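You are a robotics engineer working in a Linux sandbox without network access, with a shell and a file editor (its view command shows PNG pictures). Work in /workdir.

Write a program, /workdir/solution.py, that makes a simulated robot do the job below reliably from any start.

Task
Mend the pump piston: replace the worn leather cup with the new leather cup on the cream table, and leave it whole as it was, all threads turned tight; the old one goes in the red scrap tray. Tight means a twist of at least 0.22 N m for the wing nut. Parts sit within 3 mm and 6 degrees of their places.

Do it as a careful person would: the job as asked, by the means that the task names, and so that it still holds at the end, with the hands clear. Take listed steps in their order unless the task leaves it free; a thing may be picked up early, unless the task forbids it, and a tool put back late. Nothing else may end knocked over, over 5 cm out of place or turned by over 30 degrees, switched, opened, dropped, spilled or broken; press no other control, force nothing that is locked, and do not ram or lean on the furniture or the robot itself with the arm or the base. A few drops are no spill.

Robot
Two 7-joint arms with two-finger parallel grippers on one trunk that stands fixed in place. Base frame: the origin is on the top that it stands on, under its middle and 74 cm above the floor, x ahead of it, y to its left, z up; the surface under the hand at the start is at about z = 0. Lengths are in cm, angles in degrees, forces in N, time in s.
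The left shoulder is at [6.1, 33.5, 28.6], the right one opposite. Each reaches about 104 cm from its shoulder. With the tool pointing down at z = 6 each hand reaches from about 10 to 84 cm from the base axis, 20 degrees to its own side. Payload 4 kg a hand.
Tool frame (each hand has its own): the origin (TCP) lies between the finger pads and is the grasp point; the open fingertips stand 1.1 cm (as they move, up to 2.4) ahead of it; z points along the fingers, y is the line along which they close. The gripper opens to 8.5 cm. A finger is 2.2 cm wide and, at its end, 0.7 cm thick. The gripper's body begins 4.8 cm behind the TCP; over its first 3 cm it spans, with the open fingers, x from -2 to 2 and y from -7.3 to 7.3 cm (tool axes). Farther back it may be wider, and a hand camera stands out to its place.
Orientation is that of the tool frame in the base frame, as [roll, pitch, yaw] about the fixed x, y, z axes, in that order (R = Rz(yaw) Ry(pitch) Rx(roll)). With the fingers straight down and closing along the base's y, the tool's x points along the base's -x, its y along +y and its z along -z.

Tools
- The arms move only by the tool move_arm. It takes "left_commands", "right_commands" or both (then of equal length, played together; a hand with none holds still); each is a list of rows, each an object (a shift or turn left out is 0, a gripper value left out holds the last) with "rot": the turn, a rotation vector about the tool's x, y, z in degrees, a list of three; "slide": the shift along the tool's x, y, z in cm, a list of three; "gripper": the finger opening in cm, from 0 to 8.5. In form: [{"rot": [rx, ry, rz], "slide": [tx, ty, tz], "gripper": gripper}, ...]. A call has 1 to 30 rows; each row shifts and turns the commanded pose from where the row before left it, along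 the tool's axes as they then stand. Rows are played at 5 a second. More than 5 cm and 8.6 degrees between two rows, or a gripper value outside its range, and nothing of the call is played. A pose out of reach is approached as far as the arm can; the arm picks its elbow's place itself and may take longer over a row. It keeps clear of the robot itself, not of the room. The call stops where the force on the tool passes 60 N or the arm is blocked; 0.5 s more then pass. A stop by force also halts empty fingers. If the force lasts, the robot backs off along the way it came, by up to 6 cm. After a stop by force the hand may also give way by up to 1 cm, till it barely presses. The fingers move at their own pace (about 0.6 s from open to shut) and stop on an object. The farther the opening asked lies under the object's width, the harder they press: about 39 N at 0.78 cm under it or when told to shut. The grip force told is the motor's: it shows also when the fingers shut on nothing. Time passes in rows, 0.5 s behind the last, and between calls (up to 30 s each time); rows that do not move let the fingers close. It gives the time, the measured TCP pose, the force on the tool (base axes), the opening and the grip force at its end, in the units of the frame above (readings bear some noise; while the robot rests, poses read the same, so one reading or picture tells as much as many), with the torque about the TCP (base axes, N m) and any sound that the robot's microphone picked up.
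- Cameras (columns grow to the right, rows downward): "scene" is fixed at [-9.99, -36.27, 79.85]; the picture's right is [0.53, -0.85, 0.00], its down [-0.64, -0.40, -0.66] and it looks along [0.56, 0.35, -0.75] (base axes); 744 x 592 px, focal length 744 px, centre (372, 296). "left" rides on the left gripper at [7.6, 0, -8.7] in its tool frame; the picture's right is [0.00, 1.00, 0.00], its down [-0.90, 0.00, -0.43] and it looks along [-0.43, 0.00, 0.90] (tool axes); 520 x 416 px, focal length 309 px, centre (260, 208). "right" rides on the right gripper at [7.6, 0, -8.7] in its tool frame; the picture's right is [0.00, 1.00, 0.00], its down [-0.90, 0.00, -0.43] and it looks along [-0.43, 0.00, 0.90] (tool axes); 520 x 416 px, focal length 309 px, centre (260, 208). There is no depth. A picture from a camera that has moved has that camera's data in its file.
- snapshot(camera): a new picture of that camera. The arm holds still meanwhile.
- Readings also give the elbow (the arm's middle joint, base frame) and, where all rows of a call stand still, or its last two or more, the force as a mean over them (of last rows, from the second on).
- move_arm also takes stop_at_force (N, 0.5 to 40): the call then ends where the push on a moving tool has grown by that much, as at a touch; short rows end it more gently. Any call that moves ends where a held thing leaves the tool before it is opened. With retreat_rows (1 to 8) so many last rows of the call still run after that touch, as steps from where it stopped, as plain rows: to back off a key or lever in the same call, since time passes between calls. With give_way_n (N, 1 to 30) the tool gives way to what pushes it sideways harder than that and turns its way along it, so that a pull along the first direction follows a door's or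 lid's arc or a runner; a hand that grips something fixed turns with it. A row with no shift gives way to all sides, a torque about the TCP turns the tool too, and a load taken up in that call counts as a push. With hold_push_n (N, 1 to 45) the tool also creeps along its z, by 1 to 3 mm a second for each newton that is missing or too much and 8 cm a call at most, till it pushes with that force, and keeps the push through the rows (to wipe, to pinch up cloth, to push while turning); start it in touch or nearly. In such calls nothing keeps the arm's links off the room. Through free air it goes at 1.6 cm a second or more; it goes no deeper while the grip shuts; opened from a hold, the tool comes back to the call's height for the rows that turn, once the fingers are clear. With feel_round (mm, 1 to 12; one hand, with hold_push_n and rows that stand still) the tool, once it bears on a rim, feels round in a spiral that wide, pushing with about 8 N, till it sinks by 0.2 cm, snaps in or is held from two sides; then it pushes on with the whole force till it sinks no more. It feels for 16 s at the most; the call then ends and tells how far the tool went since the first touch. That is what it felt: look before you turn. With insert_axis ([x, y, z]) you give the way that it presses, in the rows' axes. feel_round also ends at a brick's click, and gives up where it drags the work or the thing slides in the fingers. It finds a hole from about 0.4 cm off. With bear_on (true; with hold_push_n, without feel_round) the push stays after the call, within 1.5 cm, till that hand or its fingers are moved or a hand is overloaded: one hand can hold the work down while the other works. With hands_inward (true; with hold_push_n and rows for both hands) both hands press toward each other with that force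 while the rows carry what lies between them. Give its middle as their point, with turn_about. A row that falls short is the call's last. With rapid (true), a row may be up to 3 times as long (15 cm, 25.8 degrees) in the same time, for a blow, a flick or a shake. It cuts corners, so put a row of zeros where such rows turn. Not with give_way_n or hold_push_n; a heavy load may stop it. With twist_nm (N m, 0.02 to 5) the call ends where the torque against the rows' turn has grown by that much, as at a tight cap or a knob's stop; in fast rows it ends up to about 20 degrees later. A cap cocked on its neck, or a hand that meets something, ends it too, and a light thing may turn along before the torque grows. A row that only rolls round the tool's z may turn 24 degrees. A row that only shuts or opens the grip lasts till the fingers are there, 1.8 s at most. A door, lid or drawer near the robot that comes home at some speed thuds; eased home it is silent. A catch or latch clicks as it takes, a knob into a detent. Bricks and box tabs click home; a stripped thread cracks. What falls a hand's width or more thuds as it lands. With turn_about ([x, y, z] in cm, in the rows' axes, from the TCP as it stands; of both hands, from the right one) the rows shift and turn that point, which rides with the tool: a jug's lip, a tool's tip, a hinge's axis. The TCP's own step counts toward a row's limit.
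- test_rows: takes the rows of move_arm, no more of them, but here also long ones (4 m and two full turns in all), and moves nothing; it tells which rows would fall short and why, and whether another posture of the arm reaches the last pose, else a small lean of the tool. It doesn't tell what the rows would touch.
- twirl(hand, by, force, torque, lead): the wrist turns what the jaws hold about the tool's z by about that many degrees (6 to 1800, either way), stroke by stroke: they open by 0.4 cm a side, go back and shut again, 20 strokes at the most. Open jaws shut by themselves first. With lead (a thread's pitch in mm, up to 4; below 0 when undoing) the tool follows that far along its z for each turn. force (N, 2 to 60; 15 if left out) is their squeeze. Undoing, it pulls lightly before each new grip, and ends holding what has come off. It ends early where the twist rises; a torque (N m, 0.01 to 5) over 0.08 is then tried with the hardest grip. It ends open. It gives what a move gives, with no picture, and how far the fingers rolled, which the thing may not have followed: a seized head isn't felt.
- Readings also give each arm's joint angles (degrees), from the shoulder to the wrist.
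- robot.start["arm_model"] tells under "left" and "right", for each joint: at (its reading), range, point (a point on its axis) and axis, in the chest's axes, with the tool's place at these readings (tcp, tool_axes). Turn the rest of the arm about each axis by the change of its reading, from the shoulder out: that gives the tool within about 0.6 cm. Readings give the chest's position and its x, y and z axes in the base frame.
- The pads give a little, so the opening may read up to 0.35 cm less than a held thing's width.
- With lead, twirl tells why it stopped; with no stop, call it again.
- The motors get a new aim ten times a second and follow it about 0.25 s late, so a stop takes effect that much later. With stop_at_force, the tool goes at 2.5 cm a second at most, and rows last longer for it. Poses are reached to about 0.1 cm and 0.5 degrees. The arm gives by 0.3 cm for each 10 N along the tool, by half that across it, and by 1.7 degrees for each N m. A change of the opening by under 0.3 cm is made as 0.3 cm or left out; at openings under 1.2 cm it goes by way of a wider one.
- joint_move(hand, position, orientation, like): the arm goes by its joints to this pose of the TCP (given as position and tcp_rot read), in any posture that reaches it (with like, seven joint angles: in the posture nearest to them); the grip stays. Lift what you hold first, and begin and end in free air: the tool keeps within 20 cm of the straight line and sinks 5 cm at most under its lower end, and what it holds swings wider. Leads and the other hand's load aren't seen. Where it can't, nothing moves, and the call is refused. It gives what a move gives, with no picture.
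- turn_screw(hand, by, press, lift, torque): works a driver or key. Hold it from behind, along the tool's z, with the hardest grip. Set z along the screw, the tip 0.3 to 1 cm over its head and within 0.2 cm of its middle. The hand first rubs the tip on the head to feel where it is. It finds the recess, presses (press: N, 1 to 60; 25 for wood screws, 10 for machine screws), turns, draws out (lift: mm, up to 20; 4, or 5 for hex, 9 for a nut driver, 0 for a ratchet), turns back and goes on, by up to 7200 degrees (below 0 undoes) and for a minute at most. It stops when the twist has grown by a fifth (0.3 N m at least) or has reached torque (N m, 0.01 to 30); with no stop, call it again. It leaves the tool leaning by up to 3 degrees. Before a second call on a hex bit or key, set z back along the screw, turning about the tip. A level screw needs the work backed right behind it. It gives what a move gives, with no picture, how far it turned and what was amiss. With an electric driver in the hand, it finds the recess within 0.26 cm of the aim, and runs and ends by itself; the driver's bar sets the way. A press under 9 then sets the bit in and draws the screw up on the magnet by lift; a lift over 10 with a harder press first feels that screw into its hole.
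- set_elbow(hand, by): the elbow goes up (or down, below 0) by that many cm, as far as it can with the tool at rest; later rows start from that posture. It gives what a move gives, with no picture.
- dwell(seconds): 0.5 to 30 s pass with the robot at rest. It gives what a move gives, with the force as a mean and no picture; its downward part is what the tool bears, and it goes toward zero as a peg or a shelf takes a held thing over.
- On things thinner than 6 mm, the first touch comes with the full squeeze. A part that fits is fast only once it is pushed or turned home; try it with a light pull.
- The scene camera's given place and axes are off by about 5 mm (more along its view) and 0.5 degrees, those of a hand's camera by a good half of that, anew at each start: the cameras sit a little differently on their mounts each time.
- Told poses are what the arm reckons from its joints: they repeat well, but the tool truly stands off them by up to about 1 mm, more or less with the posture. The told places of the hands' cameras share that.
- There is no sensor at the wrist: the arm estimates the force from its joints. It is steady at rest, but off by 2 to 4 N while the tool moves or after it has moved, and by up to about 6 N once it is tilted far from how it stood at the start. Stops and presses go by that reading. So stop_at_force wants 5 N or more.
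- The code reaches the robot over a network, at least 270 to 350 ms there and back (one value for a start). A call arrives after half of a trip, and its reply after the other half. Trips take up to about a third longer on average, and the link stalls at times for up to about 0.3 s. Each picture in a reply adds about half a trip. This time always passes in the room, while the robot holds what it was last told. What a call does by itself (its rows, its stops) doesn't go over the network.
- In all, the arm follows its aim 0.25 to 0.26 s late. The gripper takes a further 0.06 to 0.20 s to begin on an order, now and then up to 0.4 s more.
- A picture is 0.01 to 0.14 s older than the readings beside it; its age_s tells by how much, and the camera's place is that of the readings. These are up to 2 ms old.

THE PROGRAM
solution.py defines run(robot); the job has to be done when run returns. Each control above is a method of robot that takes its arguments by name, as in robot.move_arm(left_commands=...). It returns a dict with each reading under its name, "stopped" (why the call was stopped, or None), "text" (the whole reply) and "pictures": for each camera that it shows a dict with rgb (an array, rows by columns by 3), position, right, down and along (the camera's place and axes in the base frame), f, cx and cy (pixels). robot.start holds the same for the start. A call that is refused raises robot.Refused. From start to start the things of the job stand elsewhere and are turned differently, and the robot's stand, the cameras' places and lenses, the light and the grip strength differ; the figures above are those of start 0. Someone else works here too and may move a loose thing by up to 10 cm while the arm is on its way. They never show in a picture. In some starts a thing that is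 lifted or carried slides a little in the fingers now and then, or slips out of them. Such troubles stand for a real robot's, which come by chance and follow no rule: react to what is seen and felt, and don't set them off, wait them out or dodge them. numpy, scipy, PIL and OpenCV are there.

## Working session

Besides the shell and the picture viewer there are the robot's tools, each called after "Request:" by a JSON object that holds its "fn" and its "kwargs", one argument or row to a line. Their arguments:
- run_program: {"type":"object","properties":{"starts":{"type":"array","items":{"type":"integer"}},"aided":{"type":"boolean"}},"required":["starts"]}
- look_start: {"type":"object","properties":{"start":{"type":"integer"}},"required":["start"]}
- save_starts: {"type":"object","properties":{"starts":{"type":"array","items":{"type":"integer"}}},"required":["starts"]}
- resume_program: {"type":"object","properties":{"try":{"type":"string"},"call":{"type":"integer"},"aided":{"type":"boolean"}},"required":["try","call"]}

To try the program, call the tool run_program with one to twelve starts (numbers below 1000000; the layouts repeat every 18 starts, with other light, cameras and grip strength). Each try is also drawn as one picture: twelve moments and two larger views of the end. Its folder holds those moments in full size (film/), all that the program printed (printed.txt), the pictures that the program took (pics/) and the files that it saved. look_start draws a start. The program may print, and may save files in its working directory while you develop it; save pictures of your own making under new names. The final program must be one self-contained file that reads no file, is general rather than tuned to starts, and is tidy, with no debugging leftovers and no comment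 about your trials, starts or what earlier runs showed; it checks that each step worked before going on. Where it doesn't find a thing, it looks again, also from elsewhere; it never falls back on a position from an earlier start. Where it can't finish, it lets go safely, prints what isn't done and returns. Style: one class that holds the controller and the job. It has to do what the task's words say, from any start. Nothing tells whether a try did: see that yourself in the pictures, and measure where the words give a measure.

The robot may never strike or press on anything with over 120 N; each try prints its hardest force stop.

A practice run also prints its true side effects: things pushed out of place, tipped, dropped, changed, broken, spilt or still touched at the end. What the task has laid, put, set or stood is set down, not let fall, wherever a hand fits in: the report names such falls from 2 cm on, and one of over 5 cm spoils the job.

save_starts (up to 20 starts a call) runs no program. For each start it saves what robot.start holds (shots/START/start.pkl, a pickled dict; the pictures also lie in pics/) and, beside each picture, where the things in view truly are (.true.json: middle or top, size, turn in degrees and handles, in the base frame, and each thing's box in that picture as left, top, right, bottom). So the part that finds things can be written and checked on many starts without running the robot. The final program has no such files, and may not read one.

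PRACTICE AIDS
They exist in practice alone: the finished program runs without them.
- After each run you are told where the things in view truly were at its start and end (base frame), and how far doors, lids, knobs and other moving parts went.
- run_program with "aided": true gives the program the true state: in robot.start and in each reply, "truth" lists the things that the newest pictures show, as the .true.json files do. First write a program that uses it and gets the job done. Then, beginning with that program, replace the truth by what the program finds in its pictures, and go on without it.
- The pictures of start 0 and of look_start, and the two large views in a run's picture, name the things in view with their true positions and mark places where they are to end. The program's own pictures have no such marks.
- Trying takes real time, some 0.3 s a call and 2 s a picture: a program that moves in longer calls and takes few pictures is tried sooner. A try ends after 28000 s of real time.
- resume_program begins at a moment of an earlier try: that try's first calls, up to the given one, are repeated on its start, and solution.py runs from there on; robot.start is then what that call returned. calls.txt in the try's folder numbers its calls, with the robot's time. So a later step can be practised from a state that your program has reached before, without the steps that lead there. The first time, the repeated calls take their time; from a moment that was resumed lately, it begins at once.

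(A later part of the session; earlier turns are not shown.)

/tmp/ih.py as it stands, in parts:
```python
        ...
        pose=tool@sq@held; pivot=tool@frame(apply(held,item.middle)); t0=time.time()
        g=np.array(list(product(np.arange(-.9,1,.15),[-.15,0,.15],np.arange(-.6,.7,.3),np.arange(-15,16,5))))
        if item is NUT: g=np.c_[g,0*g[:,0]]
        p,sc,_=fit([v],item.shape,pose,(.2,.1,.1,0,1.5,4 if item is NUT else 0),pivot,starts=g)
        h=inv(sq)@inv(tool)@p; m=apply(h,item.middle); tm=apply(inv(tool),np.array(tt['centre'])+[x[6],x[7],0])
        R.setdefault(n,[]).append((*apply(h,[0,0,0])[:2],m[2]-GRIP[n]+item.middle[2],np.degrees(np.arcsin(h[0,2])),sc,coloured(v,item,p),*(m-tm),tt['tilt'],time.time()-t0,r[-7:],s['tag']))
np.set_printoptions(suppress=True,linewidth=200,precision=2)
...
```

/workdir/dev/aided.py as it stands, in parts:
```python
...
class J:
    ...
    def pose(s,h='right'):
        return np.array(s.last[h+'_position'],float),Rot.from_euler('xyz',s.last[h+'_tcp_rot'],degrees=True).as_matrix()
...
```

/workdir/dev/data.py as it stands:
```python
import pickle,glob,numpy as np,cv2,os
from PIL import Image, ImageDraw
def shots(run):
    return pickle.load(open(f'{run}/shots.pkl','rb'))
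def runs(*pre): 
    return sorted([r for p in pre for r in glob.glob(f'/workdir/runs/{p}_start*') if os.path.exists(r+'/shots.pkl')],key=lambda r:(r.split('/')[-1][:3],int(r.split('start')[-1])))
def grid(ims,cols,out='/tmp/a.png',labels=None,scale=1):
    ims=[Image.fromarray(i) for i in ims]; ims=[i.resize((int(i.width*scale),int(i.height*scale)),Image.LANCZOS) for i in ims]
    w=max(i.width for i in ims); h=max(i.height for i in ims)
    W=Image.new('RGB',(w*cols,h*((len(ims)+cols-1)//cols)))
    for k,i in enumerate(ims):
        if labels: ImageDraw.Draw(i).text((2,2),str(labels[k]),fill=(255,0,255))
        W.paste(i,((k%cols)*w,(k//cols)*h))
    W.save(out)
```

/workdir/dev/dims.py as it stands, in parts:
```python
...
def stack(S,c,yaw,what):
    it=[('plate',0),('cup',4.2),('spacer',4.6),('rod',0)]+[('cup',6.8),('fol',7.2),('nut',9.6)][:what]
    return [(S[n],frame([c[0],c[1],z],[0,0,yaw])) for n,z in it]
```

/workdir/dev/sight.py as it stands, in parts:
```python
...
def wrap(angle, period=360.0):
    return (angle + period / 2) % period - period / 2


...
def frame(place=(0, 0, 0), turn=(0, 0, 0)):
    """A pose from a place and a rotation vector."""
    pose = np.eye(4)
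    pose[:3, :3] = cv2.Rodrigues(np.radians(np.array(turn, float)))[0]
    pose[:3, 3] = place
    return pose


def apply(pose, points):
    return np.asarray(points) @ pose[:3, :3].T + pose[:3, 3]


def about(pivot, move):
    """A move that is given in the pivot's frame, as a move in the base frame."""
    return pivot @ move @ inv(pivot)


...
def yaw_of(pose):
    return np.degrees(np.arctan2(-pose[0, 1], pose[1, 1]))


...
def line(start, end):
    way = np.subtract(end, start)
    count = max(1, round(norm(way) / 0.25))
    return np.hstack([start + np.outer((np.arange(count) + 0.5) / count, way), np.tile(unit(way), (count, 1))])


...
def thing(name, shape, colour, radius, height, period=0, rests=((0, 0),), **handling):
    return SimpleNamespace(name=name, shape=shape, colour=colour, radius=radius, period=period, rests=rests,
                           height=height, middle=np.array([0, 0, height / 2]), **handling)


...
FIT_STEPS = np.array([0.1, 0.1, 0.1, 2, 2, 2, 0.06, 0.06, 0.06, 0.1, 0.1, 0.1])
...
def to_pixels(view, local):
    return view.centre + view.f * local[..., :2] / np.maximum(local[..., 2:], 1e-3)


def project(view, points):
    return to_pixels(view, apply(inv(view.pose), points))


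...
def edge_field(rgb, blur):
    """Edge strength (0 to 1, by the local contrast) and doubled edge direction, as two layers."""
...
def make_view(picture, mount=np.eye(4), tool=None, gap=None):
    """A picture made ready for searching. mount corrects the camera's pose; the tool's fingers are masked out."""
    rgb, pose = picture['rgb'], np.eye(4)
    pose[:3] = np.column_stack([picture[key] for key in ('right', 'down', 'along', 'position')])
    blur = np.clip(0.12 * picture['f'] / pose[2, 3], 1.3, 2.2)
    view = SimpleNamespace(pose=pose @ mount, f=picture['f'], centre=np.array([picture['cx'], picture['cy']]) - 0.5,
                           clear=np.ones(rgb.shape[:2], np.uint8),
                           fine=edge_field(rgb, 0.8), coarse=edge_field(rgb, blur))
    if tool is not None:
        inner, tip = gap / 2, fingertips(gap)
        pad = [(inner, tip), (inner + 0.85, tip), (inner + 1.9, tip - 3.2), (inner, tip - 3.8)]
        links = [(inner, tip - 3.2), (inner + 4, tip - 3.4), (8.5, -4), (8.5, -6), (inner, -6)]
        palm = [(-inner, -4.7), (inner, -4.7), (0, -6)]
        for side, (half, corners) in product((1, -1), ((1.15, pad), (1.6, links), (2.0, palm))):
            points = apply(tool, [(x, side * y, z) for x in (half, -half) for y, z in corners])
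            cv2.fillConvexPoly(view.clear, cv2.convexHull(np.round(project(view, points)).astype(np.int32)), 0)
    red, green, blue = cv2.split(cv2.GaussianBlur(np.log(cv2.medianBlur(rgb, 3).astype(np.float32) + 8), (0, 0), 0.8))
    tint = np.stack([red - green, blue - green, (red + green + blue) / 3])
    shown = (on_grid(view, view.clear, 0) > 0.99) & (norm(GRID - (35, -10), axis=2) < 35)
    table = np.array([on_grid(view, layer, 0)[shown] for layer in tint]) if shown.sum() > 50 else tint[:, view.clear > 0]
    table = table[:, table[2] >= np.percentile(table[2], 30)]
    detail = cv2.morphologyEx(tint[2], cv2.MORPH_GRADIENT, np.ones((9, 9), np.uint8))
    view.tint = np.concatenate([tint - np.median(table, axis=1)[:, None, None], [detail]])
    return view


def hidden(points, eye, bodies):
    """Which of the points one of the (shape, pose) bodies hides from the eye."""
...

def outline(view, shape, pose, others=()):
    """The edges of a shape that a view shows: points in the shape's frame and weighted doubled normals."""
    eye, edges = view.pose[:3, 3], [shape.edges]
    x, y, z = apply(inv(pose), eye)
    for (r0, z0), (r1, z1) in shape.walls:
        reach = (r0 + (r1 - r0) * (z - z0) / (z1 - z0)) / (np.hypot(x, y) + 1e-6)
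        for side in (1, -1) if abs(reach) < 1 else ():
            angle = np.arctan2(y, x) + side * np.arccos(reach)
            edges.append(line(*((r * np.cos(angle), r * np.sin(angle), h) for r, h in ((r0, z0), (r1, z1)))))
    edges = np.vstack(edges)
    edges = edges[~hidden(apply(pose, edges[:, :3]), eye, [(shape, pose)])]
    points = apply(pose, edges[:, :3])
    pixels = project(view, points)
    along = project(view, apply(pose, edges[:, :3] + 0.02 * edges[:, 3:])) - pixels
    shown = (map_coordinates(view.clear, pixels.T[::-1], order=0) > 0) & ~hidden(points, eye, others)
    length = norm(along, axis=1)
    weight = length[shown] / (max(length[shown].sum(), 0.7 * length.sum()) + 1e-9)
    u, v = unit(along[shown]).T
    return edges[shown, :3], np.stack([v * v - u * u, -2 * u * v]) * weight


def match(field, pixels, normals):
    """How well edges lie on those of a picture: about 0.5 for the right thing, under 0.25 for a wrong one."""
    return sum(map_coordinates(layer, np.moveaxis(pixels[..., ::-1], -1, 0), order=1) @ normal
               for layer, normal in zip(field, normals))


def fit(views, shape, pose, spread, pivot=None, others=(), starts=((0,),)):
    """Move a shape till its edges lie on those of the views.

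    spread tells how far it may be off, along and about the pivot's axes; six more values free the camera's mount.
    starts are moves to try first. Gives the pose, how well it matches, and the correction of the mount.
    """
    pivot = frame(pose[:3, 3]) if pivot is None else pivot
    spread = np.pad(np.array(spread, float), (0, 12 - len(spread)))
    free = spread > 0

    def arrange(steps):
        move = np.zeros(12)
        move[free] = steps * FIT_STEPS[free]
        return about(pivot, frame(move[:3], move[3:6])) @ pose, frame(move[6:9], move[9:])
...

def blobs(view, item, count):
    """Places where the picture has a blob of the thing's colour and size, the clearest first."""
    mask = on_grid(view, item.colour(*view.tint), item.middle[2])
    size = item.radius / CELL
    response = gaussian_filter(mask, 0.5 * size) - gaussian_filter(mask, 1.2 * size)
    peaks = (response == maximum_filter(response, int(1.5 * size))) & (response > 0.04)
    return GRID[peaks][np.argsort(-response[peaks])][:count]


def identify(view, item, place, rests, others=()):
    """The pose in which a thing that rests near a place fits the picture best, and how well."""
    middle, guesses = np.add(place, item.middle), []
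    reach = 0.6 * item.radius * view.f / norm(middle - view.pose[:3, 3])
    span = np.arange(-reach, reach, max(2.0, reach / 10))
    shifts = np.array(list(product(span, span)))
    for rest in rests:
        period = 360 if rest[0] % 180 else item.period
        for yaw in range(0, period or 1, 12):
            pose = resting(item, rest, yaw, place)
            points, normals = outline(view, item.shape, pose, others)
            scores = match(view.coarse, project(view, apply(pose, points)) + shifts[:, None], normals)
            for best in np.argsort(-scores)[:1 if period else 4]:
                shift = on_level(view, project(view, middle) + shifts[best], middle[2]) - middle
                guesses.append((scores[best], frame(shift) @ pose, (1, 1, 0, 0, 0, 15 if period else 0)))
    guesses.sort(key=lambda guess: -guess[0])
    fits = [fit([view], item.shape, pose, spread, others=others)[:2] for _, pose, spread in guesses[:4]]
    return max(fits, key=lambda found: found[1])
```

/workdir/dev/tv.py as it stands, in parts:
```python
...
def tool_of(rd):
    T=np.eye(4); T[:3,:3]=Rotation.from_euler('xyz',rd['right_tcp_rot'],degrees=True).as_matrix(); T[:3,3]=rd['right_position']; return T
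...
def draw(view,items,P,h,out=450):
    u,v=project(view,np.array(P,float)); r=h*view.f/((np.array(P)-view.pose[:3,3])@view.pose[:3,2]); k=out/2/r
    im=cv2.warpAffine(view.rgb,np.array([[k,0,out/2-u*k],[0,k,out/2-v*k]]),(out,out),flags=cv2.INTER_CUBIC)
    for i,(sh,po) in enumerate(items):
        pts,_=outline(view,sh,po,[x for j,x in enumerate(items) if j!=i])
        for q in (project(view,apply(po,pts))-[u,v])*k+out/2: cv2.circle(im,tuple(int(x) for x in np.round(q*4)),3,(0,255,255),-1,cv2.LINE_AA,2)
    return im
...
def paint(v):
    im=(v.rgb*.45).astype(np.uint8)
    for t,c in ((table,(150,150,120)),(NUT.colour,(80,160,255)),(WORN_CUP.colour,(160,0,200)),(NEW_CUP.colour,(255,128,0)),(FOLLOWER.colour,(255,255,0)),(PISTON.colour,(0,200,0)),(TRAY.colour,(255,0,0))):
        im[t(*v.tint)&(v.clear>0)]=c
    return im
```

```bash
cd /workdir && python - <<'E'
s=open('dev/sight.py').read()
a=s.index("def outline("); b=s.index("def blobs(")
s=s[:a]+'''def outline(view, shape, pose, others=()):
    """The edges of a shape that a view shows, and a weight that is under 1 where much of it is covered."""
    eye, edges = view.pose[:3, 3], [shape.edges]
    x, y, z = apply(inv(pose), eye)
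    for (r0, z0), (r1, z1) in shape.walls:
        reach = (r0 + (r1 - r0) * (z - z0) / (z1 - z0)) / (np.hypot(x, y) + 1e-6)
        for side in (1, -1) if abs(reach) < 1 else ():
            angle = np.arctan2(y, x) + side * np.arccos(reach)
            edges.append(line(*((r * np.cos(angle), r * np.sin(angle), h) for r, h in ((r0, z0), (r1, z1)))))
    edges = np.vstack(edges)
    edges = edges[~hidden(apply(pose, edges[:, :3]), eye, [(shape, pose)])]
    points = apply(pose, edges[:, :3])
    shown = (map_coordinates(view.clear, project(view, points).T[::-1], order=0) > 0) & ~hidden(points, eye, others)
    return edges[shown], min(1.0, shown.sum() / (0.7 * len(shown) + 1))


def match(view, field, seen, pose, shifts=np.zeros((1, 2))):
    """How well an outline lies on a picture's edges, for each shift in pixels: about 0.5 for the right thing."""
    edges, weight = seen
    local = inv(view.pose) @ pose
    pixels = to_pixels(view, apply(local, edges[:, :3]))
    u, v = (to_pixels(view, apply(local, edges[:, :3] + 0.02 * edges[:, 3:])) - pixels).T
    length = np.hypot(u, v) + 1e-9
    normals = np.stack([v * v - u * u, -2 * u * v]) / length * weight / (length.sum() + 1e-9)
    where = pixels.T[::-1, None] + shifts.T[::-1, :, None]
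    return sum(map_coordinates(layer, where, order=1) @ normal for layer, normal in zip(view.fields[field], normals))


def fit(views, shape, pose, spread, pivot=None, others=(), starts=((0,),)):
    """Move a shape till its edges lie on those of the views.

    spread tells how far it may be off, along and about the pivot's axes; six more values free the camera's mount.
    starts are moves to begin from. Gives the pose, how well it matches, and the correction of the mount.
    """
    pivot = frame(pose[:3, 3]) if pivot is None else pivot
    spread = np.pad(np.array(spread, float), (0, 12 - len(spread)))
    free = spread > 0

    def arrange(steps):
        move = np.zeros(12)
        move[free] = steps * FIT_STEPS[free]
        return about(pivot, frame(move[:3], move[3:6])) @ pose, frame(move[6:9], move[9:])

    def quality(steps, field):
        placed, mount = arrange(steps)
        return np.mean([match(view, field, seen, about(view.pose, inv(mount)) @ placed)
                        for view, seen in zip(views, outlines)])

    def cost(steps, field):
        return 0.02 * np.sum((steps * FIT_STEPS[free] / spread[free]) ** 2) - 10 * quality(steps, field)

    outlines, results = [outline(view, shape, pose, others) for view in views], []
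    for steps in sorted(np.array(starts) / FIT_STEPS[free], key=lambda start: cost(start, 'coarse'))[:4]:
        for field in ('coarse', 'fine'):
            outlines = [outline(view, shape, arrange(steps)[0], others) for view in views]
            steps = minimize(cost, steps, (field,), 'BFGS', options=dict(eps=0.02, gtol=0.02, maxiter=50)).x
        results.append((cost(steps, 'fine'), quality(steps, 'fine'), *arrange(steps)))
    _, score, placed, mount = min(results, key=lambda result: result[0])
    return placed, score, mount


def coloured(view, item, pose, others=()):
    """The share of a thing's patch in the picture that has the thing's colour."""
    edges = outline(view, item.shape, pose, others)[0]
    if len(edges) < 20:
        return 0.0
    hull = cv2.convexHull(project(view, apply(pose, edges[:, :3])).astype(np.int32))
    patch = (cv2.fillConvexPoly(np.zeros_like(view.clear), hull, 1) & view.clear) > 0
    return item.colour(*view.tint[:, patch]).sum() / (patch.sum() + 1)


'''+s[b:]
s=s.replace("""            points, normals = outline(view, item.shape, pose, others)
            scores = match(view.coarse, project(view, apply(pose, points)) + shifts[:, None], normals)
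""","""            scores = match(view, 'coarse', outline(view, item.shape, pose, others), pose, shifts)
""").replace("fine=edge_field(rgb, 0.8), coarse=edge_field(rgb, blur))","fields={'fine': edge_field(rgb, 0.8), 'coarse': edge_field(rgb, blur)})")
open('dev/sight.py','w').write(s)
s=open('/tmp/ih.py').read()
s=s.replace("[-.15,0,.15],","[0],").replace("g=np.c_[g,0*g[:,0]]","g=np.array([(*a,b) for a in g for b in range(-40,41,10)])").replace("4 if item","15 if item").replace("tt['tilt'],time","tt['tilt'],wrap(yaw_of(p)-yaw_of(tool),180),time")
open('/tmp/ih.py','w').write(s)
s=open('dev/tv.py').read()
s=s.replace("pts,_=outline(view,sh,po,[x for j,x in enumerate(items) if j!=i])","pts=outline(view,sh,po,[x for j,x in enumerate(items) if j!=i])[0][:,:3]").replace("((table,","((is_table,")
open('dev/tv.py','w').write(s)
E
(OMP_NUM_THREADS=1 python /tmp/ih.py > /tmp/ih.txt &); OMP_NUM_THREADS=1 python /tmp/rod.py | tail -9; sleep 30; cat /tmp/ih.txt
```

```text
start13 0.46 0.5 [-0.03 -0.06] [-0.03 -0.07] [-0.03 -0.24  0.46] [ 0.03 -0.23  0.44] 5.2
('follower', 0) 26 score col dz zerr yawerr min [ 0.2   0.   -0.36  6.83  0.  ] med [ 0.26  0.   -0.13  7.06  0.  ] max [0.35 0.04 0.05 7.24 0.  ]
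('follower', 1) 26 score col dz zerr yawerr min [ 0.58  0.79 -0.15 -0.16  0.  ] med [0.64 0.84 0.05 0.04 0.  ] max [0.68 0.86 0.16 0.15 0.  ]
('new cup', 0) 26 score col dz zerr yawerr min [ 0.26  0.01 -2.65  4.15  0.  ] med [ 0.51  0.1  -0.26  6.54  0.  ] max [ 0.64  0.3  -0.01  6.79  0.  ]
('new cup', 1) 13 score col dz zerr yawerr min [ 0.49  0.88 -0.17 -0.17  0.  ] med [ 0.61  0.89 -0.06 -0.06  0.  ] max [0.66 0.9  0.06 0.06 0.  ]
('wing nut', 0) 26 score col dz zerr yawerr min [  0.13   0.06  -0.07   9.48 -89.5 ] med [  0.16   0.19   0.13   9.68 -22.27] max [ 0.19  0.43  0.28  9.83 86.83]
('wing nut', 1) 55 score col dz zerr yawerr min [ 0.41  0.58 -0.05 -0.05 -0.87] med [0.51 0.69 0.01 0.05 0.01] max [0.56 0.79 0.72 0.14 0.78]
('worn cup', 0) 13 score col dz zerr yawerr min [ 0.26  0.06 -2.65  3.75  0.  ] med [ 0.32  0.08 -0.54  5.86  0.  ] max [ 0.51  0.16 -0.35  6.05  0.  ]
('worn cup', 1) 13 score col dz zerr yawerr min [ 0.43  0.87 -0.16 -0.16  0.  ] med [ 0.61  0.89 -0.07 -0.07  0.  ] max [ 0.64  0.9  -0.01 -0.01  0.  ]
```

```bash
cd /workdir && cat /tmp/ih.txt | head -12; cat > /tmp/g.py <<'E'
import sys; sys.path.insert(0,'dev')
from tv import *
np.set_printoptions(suppress=True,linewidth=200,precision=3)
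for r in runs('012')[:4]:
    A=[]
    for s in shots(r):
        if s['cam']!='right': continue
        P=np.eye(4); P[:3]=np.column_stack([s['pic'][k] for k in ('right','down','along','position')])
        c=inv(tool_of(s['read']))@P; A.append([*c[:3,3],*Rotation.from_matrix(c[:3,:3]).as_rotvec(degrees=True)])
    A=np.array(A); print(np.median(A,0),A.std(0),np.abs(A-np.median(A,0)).max(0))
print(s['read'].keys()); print([s['read']['text'] for s in shots(r) if s['tag']=='seated leather cup'][0])
E
python /tmp/g.py; grep -h -A1 -E "^[0-9]+ tight" runs/012_start7/printed.txt | cut -c1-100; grep -h -E "LOST|left the tool" runs/01[12]_start*/printed.txt | cut -c1-330; grep -h "\*\* moved" runs/01[12]_start*/printed.txt | awk '$NF>0' | grep -v "wing nut.*1[01]\.[0-9]*\]" | cut -c1-130 | head -30
```

```text
wing nut 67 x y dz pitch score col ex ey ez tilt t
 mean [-0.07  0.01  0.07  0.71  0.51  0.7  -0.05 -0.    0.03  0.22 -3.02  1.04] 
 std [0.09 0.07 0.06 1.09 0.06 0.09 0.05 0.04 0.07 0.42 7.5  0.07] 
 min [ -0.26  -0.16  -0.1   -3.26   0.21   0.47  -0.17  -0.16  -0.12   0.   -38.15   0.9 ] 
 max [0.11 0.17 0.19 2.97 0.62 0.87 0.09 0.09 0.19 1.   4.57 1.18]
    [ -0.07   0.06   0.12  -0.14   0.21   0.76  -0.13   0.05   0.02   1.   -29.39   1.14] ('start10', 'raised wing nut')
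    [-0.21  0.02  0.11  2.97  0.5   0.76 -0.15 -0.04  0.13  1.   -4.93  0.95] ('start12', 'lifted wing nut')
    [ 0.02  0.05  0.12 -3.26  0.48  0.67 -0.06 -0.01 -0.02  0.   -0.06  1.  ] ('_start2', 'aimed wing nut')
    [  0.01  -0.13   0.05  -0.67   0.33   0.59   0.02  -0.    -0.05   0.   -11.99   1.18] ('_start9', 'aimed wing nut')
    [-0.19 -0.01  0.02  2.96  0.54  0.58 -0.05 -0.02  0.01  0.    1.87  1.05] ('start13', 'carried wing nut')
brass follower 65 x y dz pitch score col ex ey ez tilt t
 mean [-0.04  0.02  0.03 -0.38  0.63  0.92 -0.03 -0.01  0.01  0.37 -0.    0.41] 
[  7.682   0.023  -8.667 -19.963 -19.942  88.323] [0.045 0.046 0.033 0.094 0.103 0.084] [0.11  0.116 0.091 0.388 0.377 0.249]
[  7.622   0.059  -8.66  -19.948 -20.001  88.4  ] [0.052 0.05  0.037 0.091 0.12  0.057] [0.208 0.142 0.14  0.295 0.609 0.212]
[  7.688  -0.025  -8.677 -20.082 -20.062  88.33 ] [0.041 0.051 0.027 0.094 0.084 0.056] [0.124 0.117 0.077 0.268 0.243 0.194]
[  7.622   0.093  -8.67  -19.97  -19.985  88.435] [0.068 0.072 0.035 0.078 0.097 0.05 ] [0.164 0.228 0.136 0.393 0.447 0.171]
dict_keys(['stopped', 'text', 'time', 'left_position', 'left_tcp_rot', 'left_wrist_force', 'left_moment', 'left_finger_gap', 'left_gripper_force', 'left_joint angles', 'left_elbow', 'right_position', 'right_tcp_rot', 'right_wrist_force', 'right_moment', 'right_finger_gap', 'right_gripper_force', 'right_joint angles', 'right_elbow', "right joints allow a turn about the tool's z of", 'chest position', 'chest axes'])
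time: 287.3
left_position: [35.98, 20.08, 69.94]
left_tcp_rot: [-179.8, 34.9, 155.2]
left_wrist_force: [1.1, 2.0, -0.7]
left_mean force: [1.02, 2.13, -0.84]
left_moment: [-0.2, 0.17, -0.16]
left_finger_gap: 2.05
left_gripper_force: 0.0
left_joint angles: [-79.7, 9.8, -128.2, 42.4, 20.9, 108.7, 171.2]
left_elbow: [5.59, 39.8, 70.1]
right_position: [45.09, -1.47, 9.0]
right_tcp_rot: [179.7, 0.3, -9.8]
right_wrist_force: [-0.3, -0.9, 0.7]
right_mean force: [0.87, -0.34, 5.4]
right_moment: [0.13, -0.02, -0.09]
right_finger_gap: 5.47
right_gripper_force: 18.4
right_joint angles: [75.1, 56.7, 68.2, 93.5, -55.4, 70.2, -4.4]
right_elbow: [16.01, 1.1, 51.19]
right joints allow a turn about the tool's z of: [180.0, -270.0]
the right tool went since the first touch: [0.1, 0.06, -0.05]
chest position: [0.02, -0.0, 28.59]
chest axes: [[1.0, 0.0, 0.0], [0.0, 1.0, 0.0], [0.0, 0.0, 1.0]]
stopped in row 5 (right hand): it sank and bears again, or is held from two sides; the commanded pose is now the measured one
250 tight 448.6 [39.98, -6.51, 12.23] psi -55 F [-0.2, -0.5, 0.0] M [0.04, 0.03, 0.24] 1.99 32.8 j7 
    -25.0
251 tight 449.6 [40.0, -6.53, 12.22] psi -58 F [-0.8, 0.0, 0.4] M [-0.17, -0.17, 0.34] 2.04 32.0 j7 
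    -25.0
252 tight 450.6 [40.0, -6.53, 12.22] psi -62 F [-0.2, -1.3, 0.0] M [-0.07, -0.12, 0.57] 2.04 32.6 j7
    -28.0
253 tight 451.6 [40.0, -6.53, 12.22] psi -66 F [-0.5, 0.1, -0.2] M [-0.34, -0.02, 0.57] 2.08 33.0 j7
    -32.0
254 tight 452.6 [40.0, -6.54, 12.22] psi -69 F [-0.9, -1.1, 0.7] M [-0.09, 0.09, 0.85] 2.08 32.9 j7 
    -34.0
255 tight 453.7 [40.0, -6.54, 12.22] psi -73 F [-0.3, -1.0, 2.1] M [-0.11, 0.19, 1.05] 2.12 32.9 j7 
    -38.0
88 over 170.5 [21.53, -7.18, 15.52] psi -83 F [1.5, -0.8, -0.1] M [0.04, 0.22, 0.0] 0.0 22.2 j7 31.7 el [13.21, -26.91, 69.59] ['heard: thud', 'stopped in row 4 (right hand): the held thing left the tool; the commanded pose is now the measured one']
LOST wing nut {'name': 'wing nut', 'centre': [21.9, -6.6, 1.1], 'size': [5.2, 2.1, 2.1], 'yaw': 106.0, 'tilt': 0, 'foot_top_z': [0.0, 2.1]}
216 over 338.3 [32.4, 11.67, 14.87] psi -65 F [2.1, -0.6, 0.6] M [0.04, 0.28, -0.11] 0.0 24.1 j7 40.5 el [25.39, -15.0, 61.3] ['heard: thud', 'stopped in row 5 (right hand): the held thing left the tool; the commanded pose is now the measured one']
LOST wing nut {'name': 'wing nut', 'centre': [33.5, 13.4, 1.1], 'size': [5.2, 2.1, 2.1], 'yaw': 98.0, 'tilt': 0, 'foot_top_z': [0.0, 2.1]}
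89 over 173.3 [42.89, -17.46, 15.54] psi -102 F [-0.1, 1.2, 0.7] M [-0.32, 0.03, 0.21] 0.0 21.1 j7 38.5 el [24.49, -33.4, 66.4] ['heard: thud', 'stopped in row 14 (right hand): the held thing left the tool; the commanded pose is now the measured one']
LOST wing nut {'name': 'wing nut', 'centre': [40.2, -14.3, 0.9], 'size': [5.2, 2.1, 2.1], 'yaw': 40.0, 'tilt': 128, 'foot_top_z': [-0.6, 2.4]}
  ** moved wing nut [ 30.9 -35.7   1.1] -> [ 34.5 -35.4   1.1] tilt 0 yaw 2.0 t 323.1
  ** moved wing nut [ 34.5 -35.4   1.1] -> [ 38.3 -35.    1.1] tilt 0 yaw 5.0 t 324.1
  ** moved worn leather cup [70.8  3.   3. ] -> [70.8  3.   1.2] tilt 0 yaw 43.0 t 257.6
  ** moved leather cup [ 40.1 -12.5   0.8] -> [ 44.3 -20.2   0.8] tilt 0 yaw 160.0 t 251.5
  ** moved leather cup [47.1  1.5  0.8] -> [48.6  0.1  0.8] tilt 0 yaw 132.0 t 242.5
  ** moved leather cup [48.6  0.1  0.8] -> [51.5 -2.6  0.8] tilt 0 yaw 134.0 t 242.5
  ** moved leather cup [51.5 -2.6  0.8] -> [54.3 -5.1  0.8] tilt 0 yaw 138.0 t 244.4
  ** moved worn leather cup [70.6  3.1  3.3] -> [70.6  3.1  1.2] tilt 0 yaw 46.0 t 246.2
  ** moved leather cup [ 32.7 -14.6   0.8] -> [ 28.4 -12.5   0.8] tilt 0 yaw -34.0 t 251.2
  ** moved leather cup [ 28.4 -12.5   0.8] -> [ 26.1 -11.4   0.8] tilt 0 yaw -35.0 t 252.2
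  ** moved worn leather cup [70.7  3.1  2.9] -> [70.6  3.1  1.2] tilt 0 yaw 44.0 t 250.0
  ** moved leather cup [ 45.  -13.8   0.8] -> [ 41.7 -18.5   0.8] tilt 0 yaw 164.0 t 262.1
  ** moved leather cup [ 41.7 -18.5   0.8] -> [ 40.3 -20.4   0.8] tilt 0 yaw 164.0 t 262.1
```

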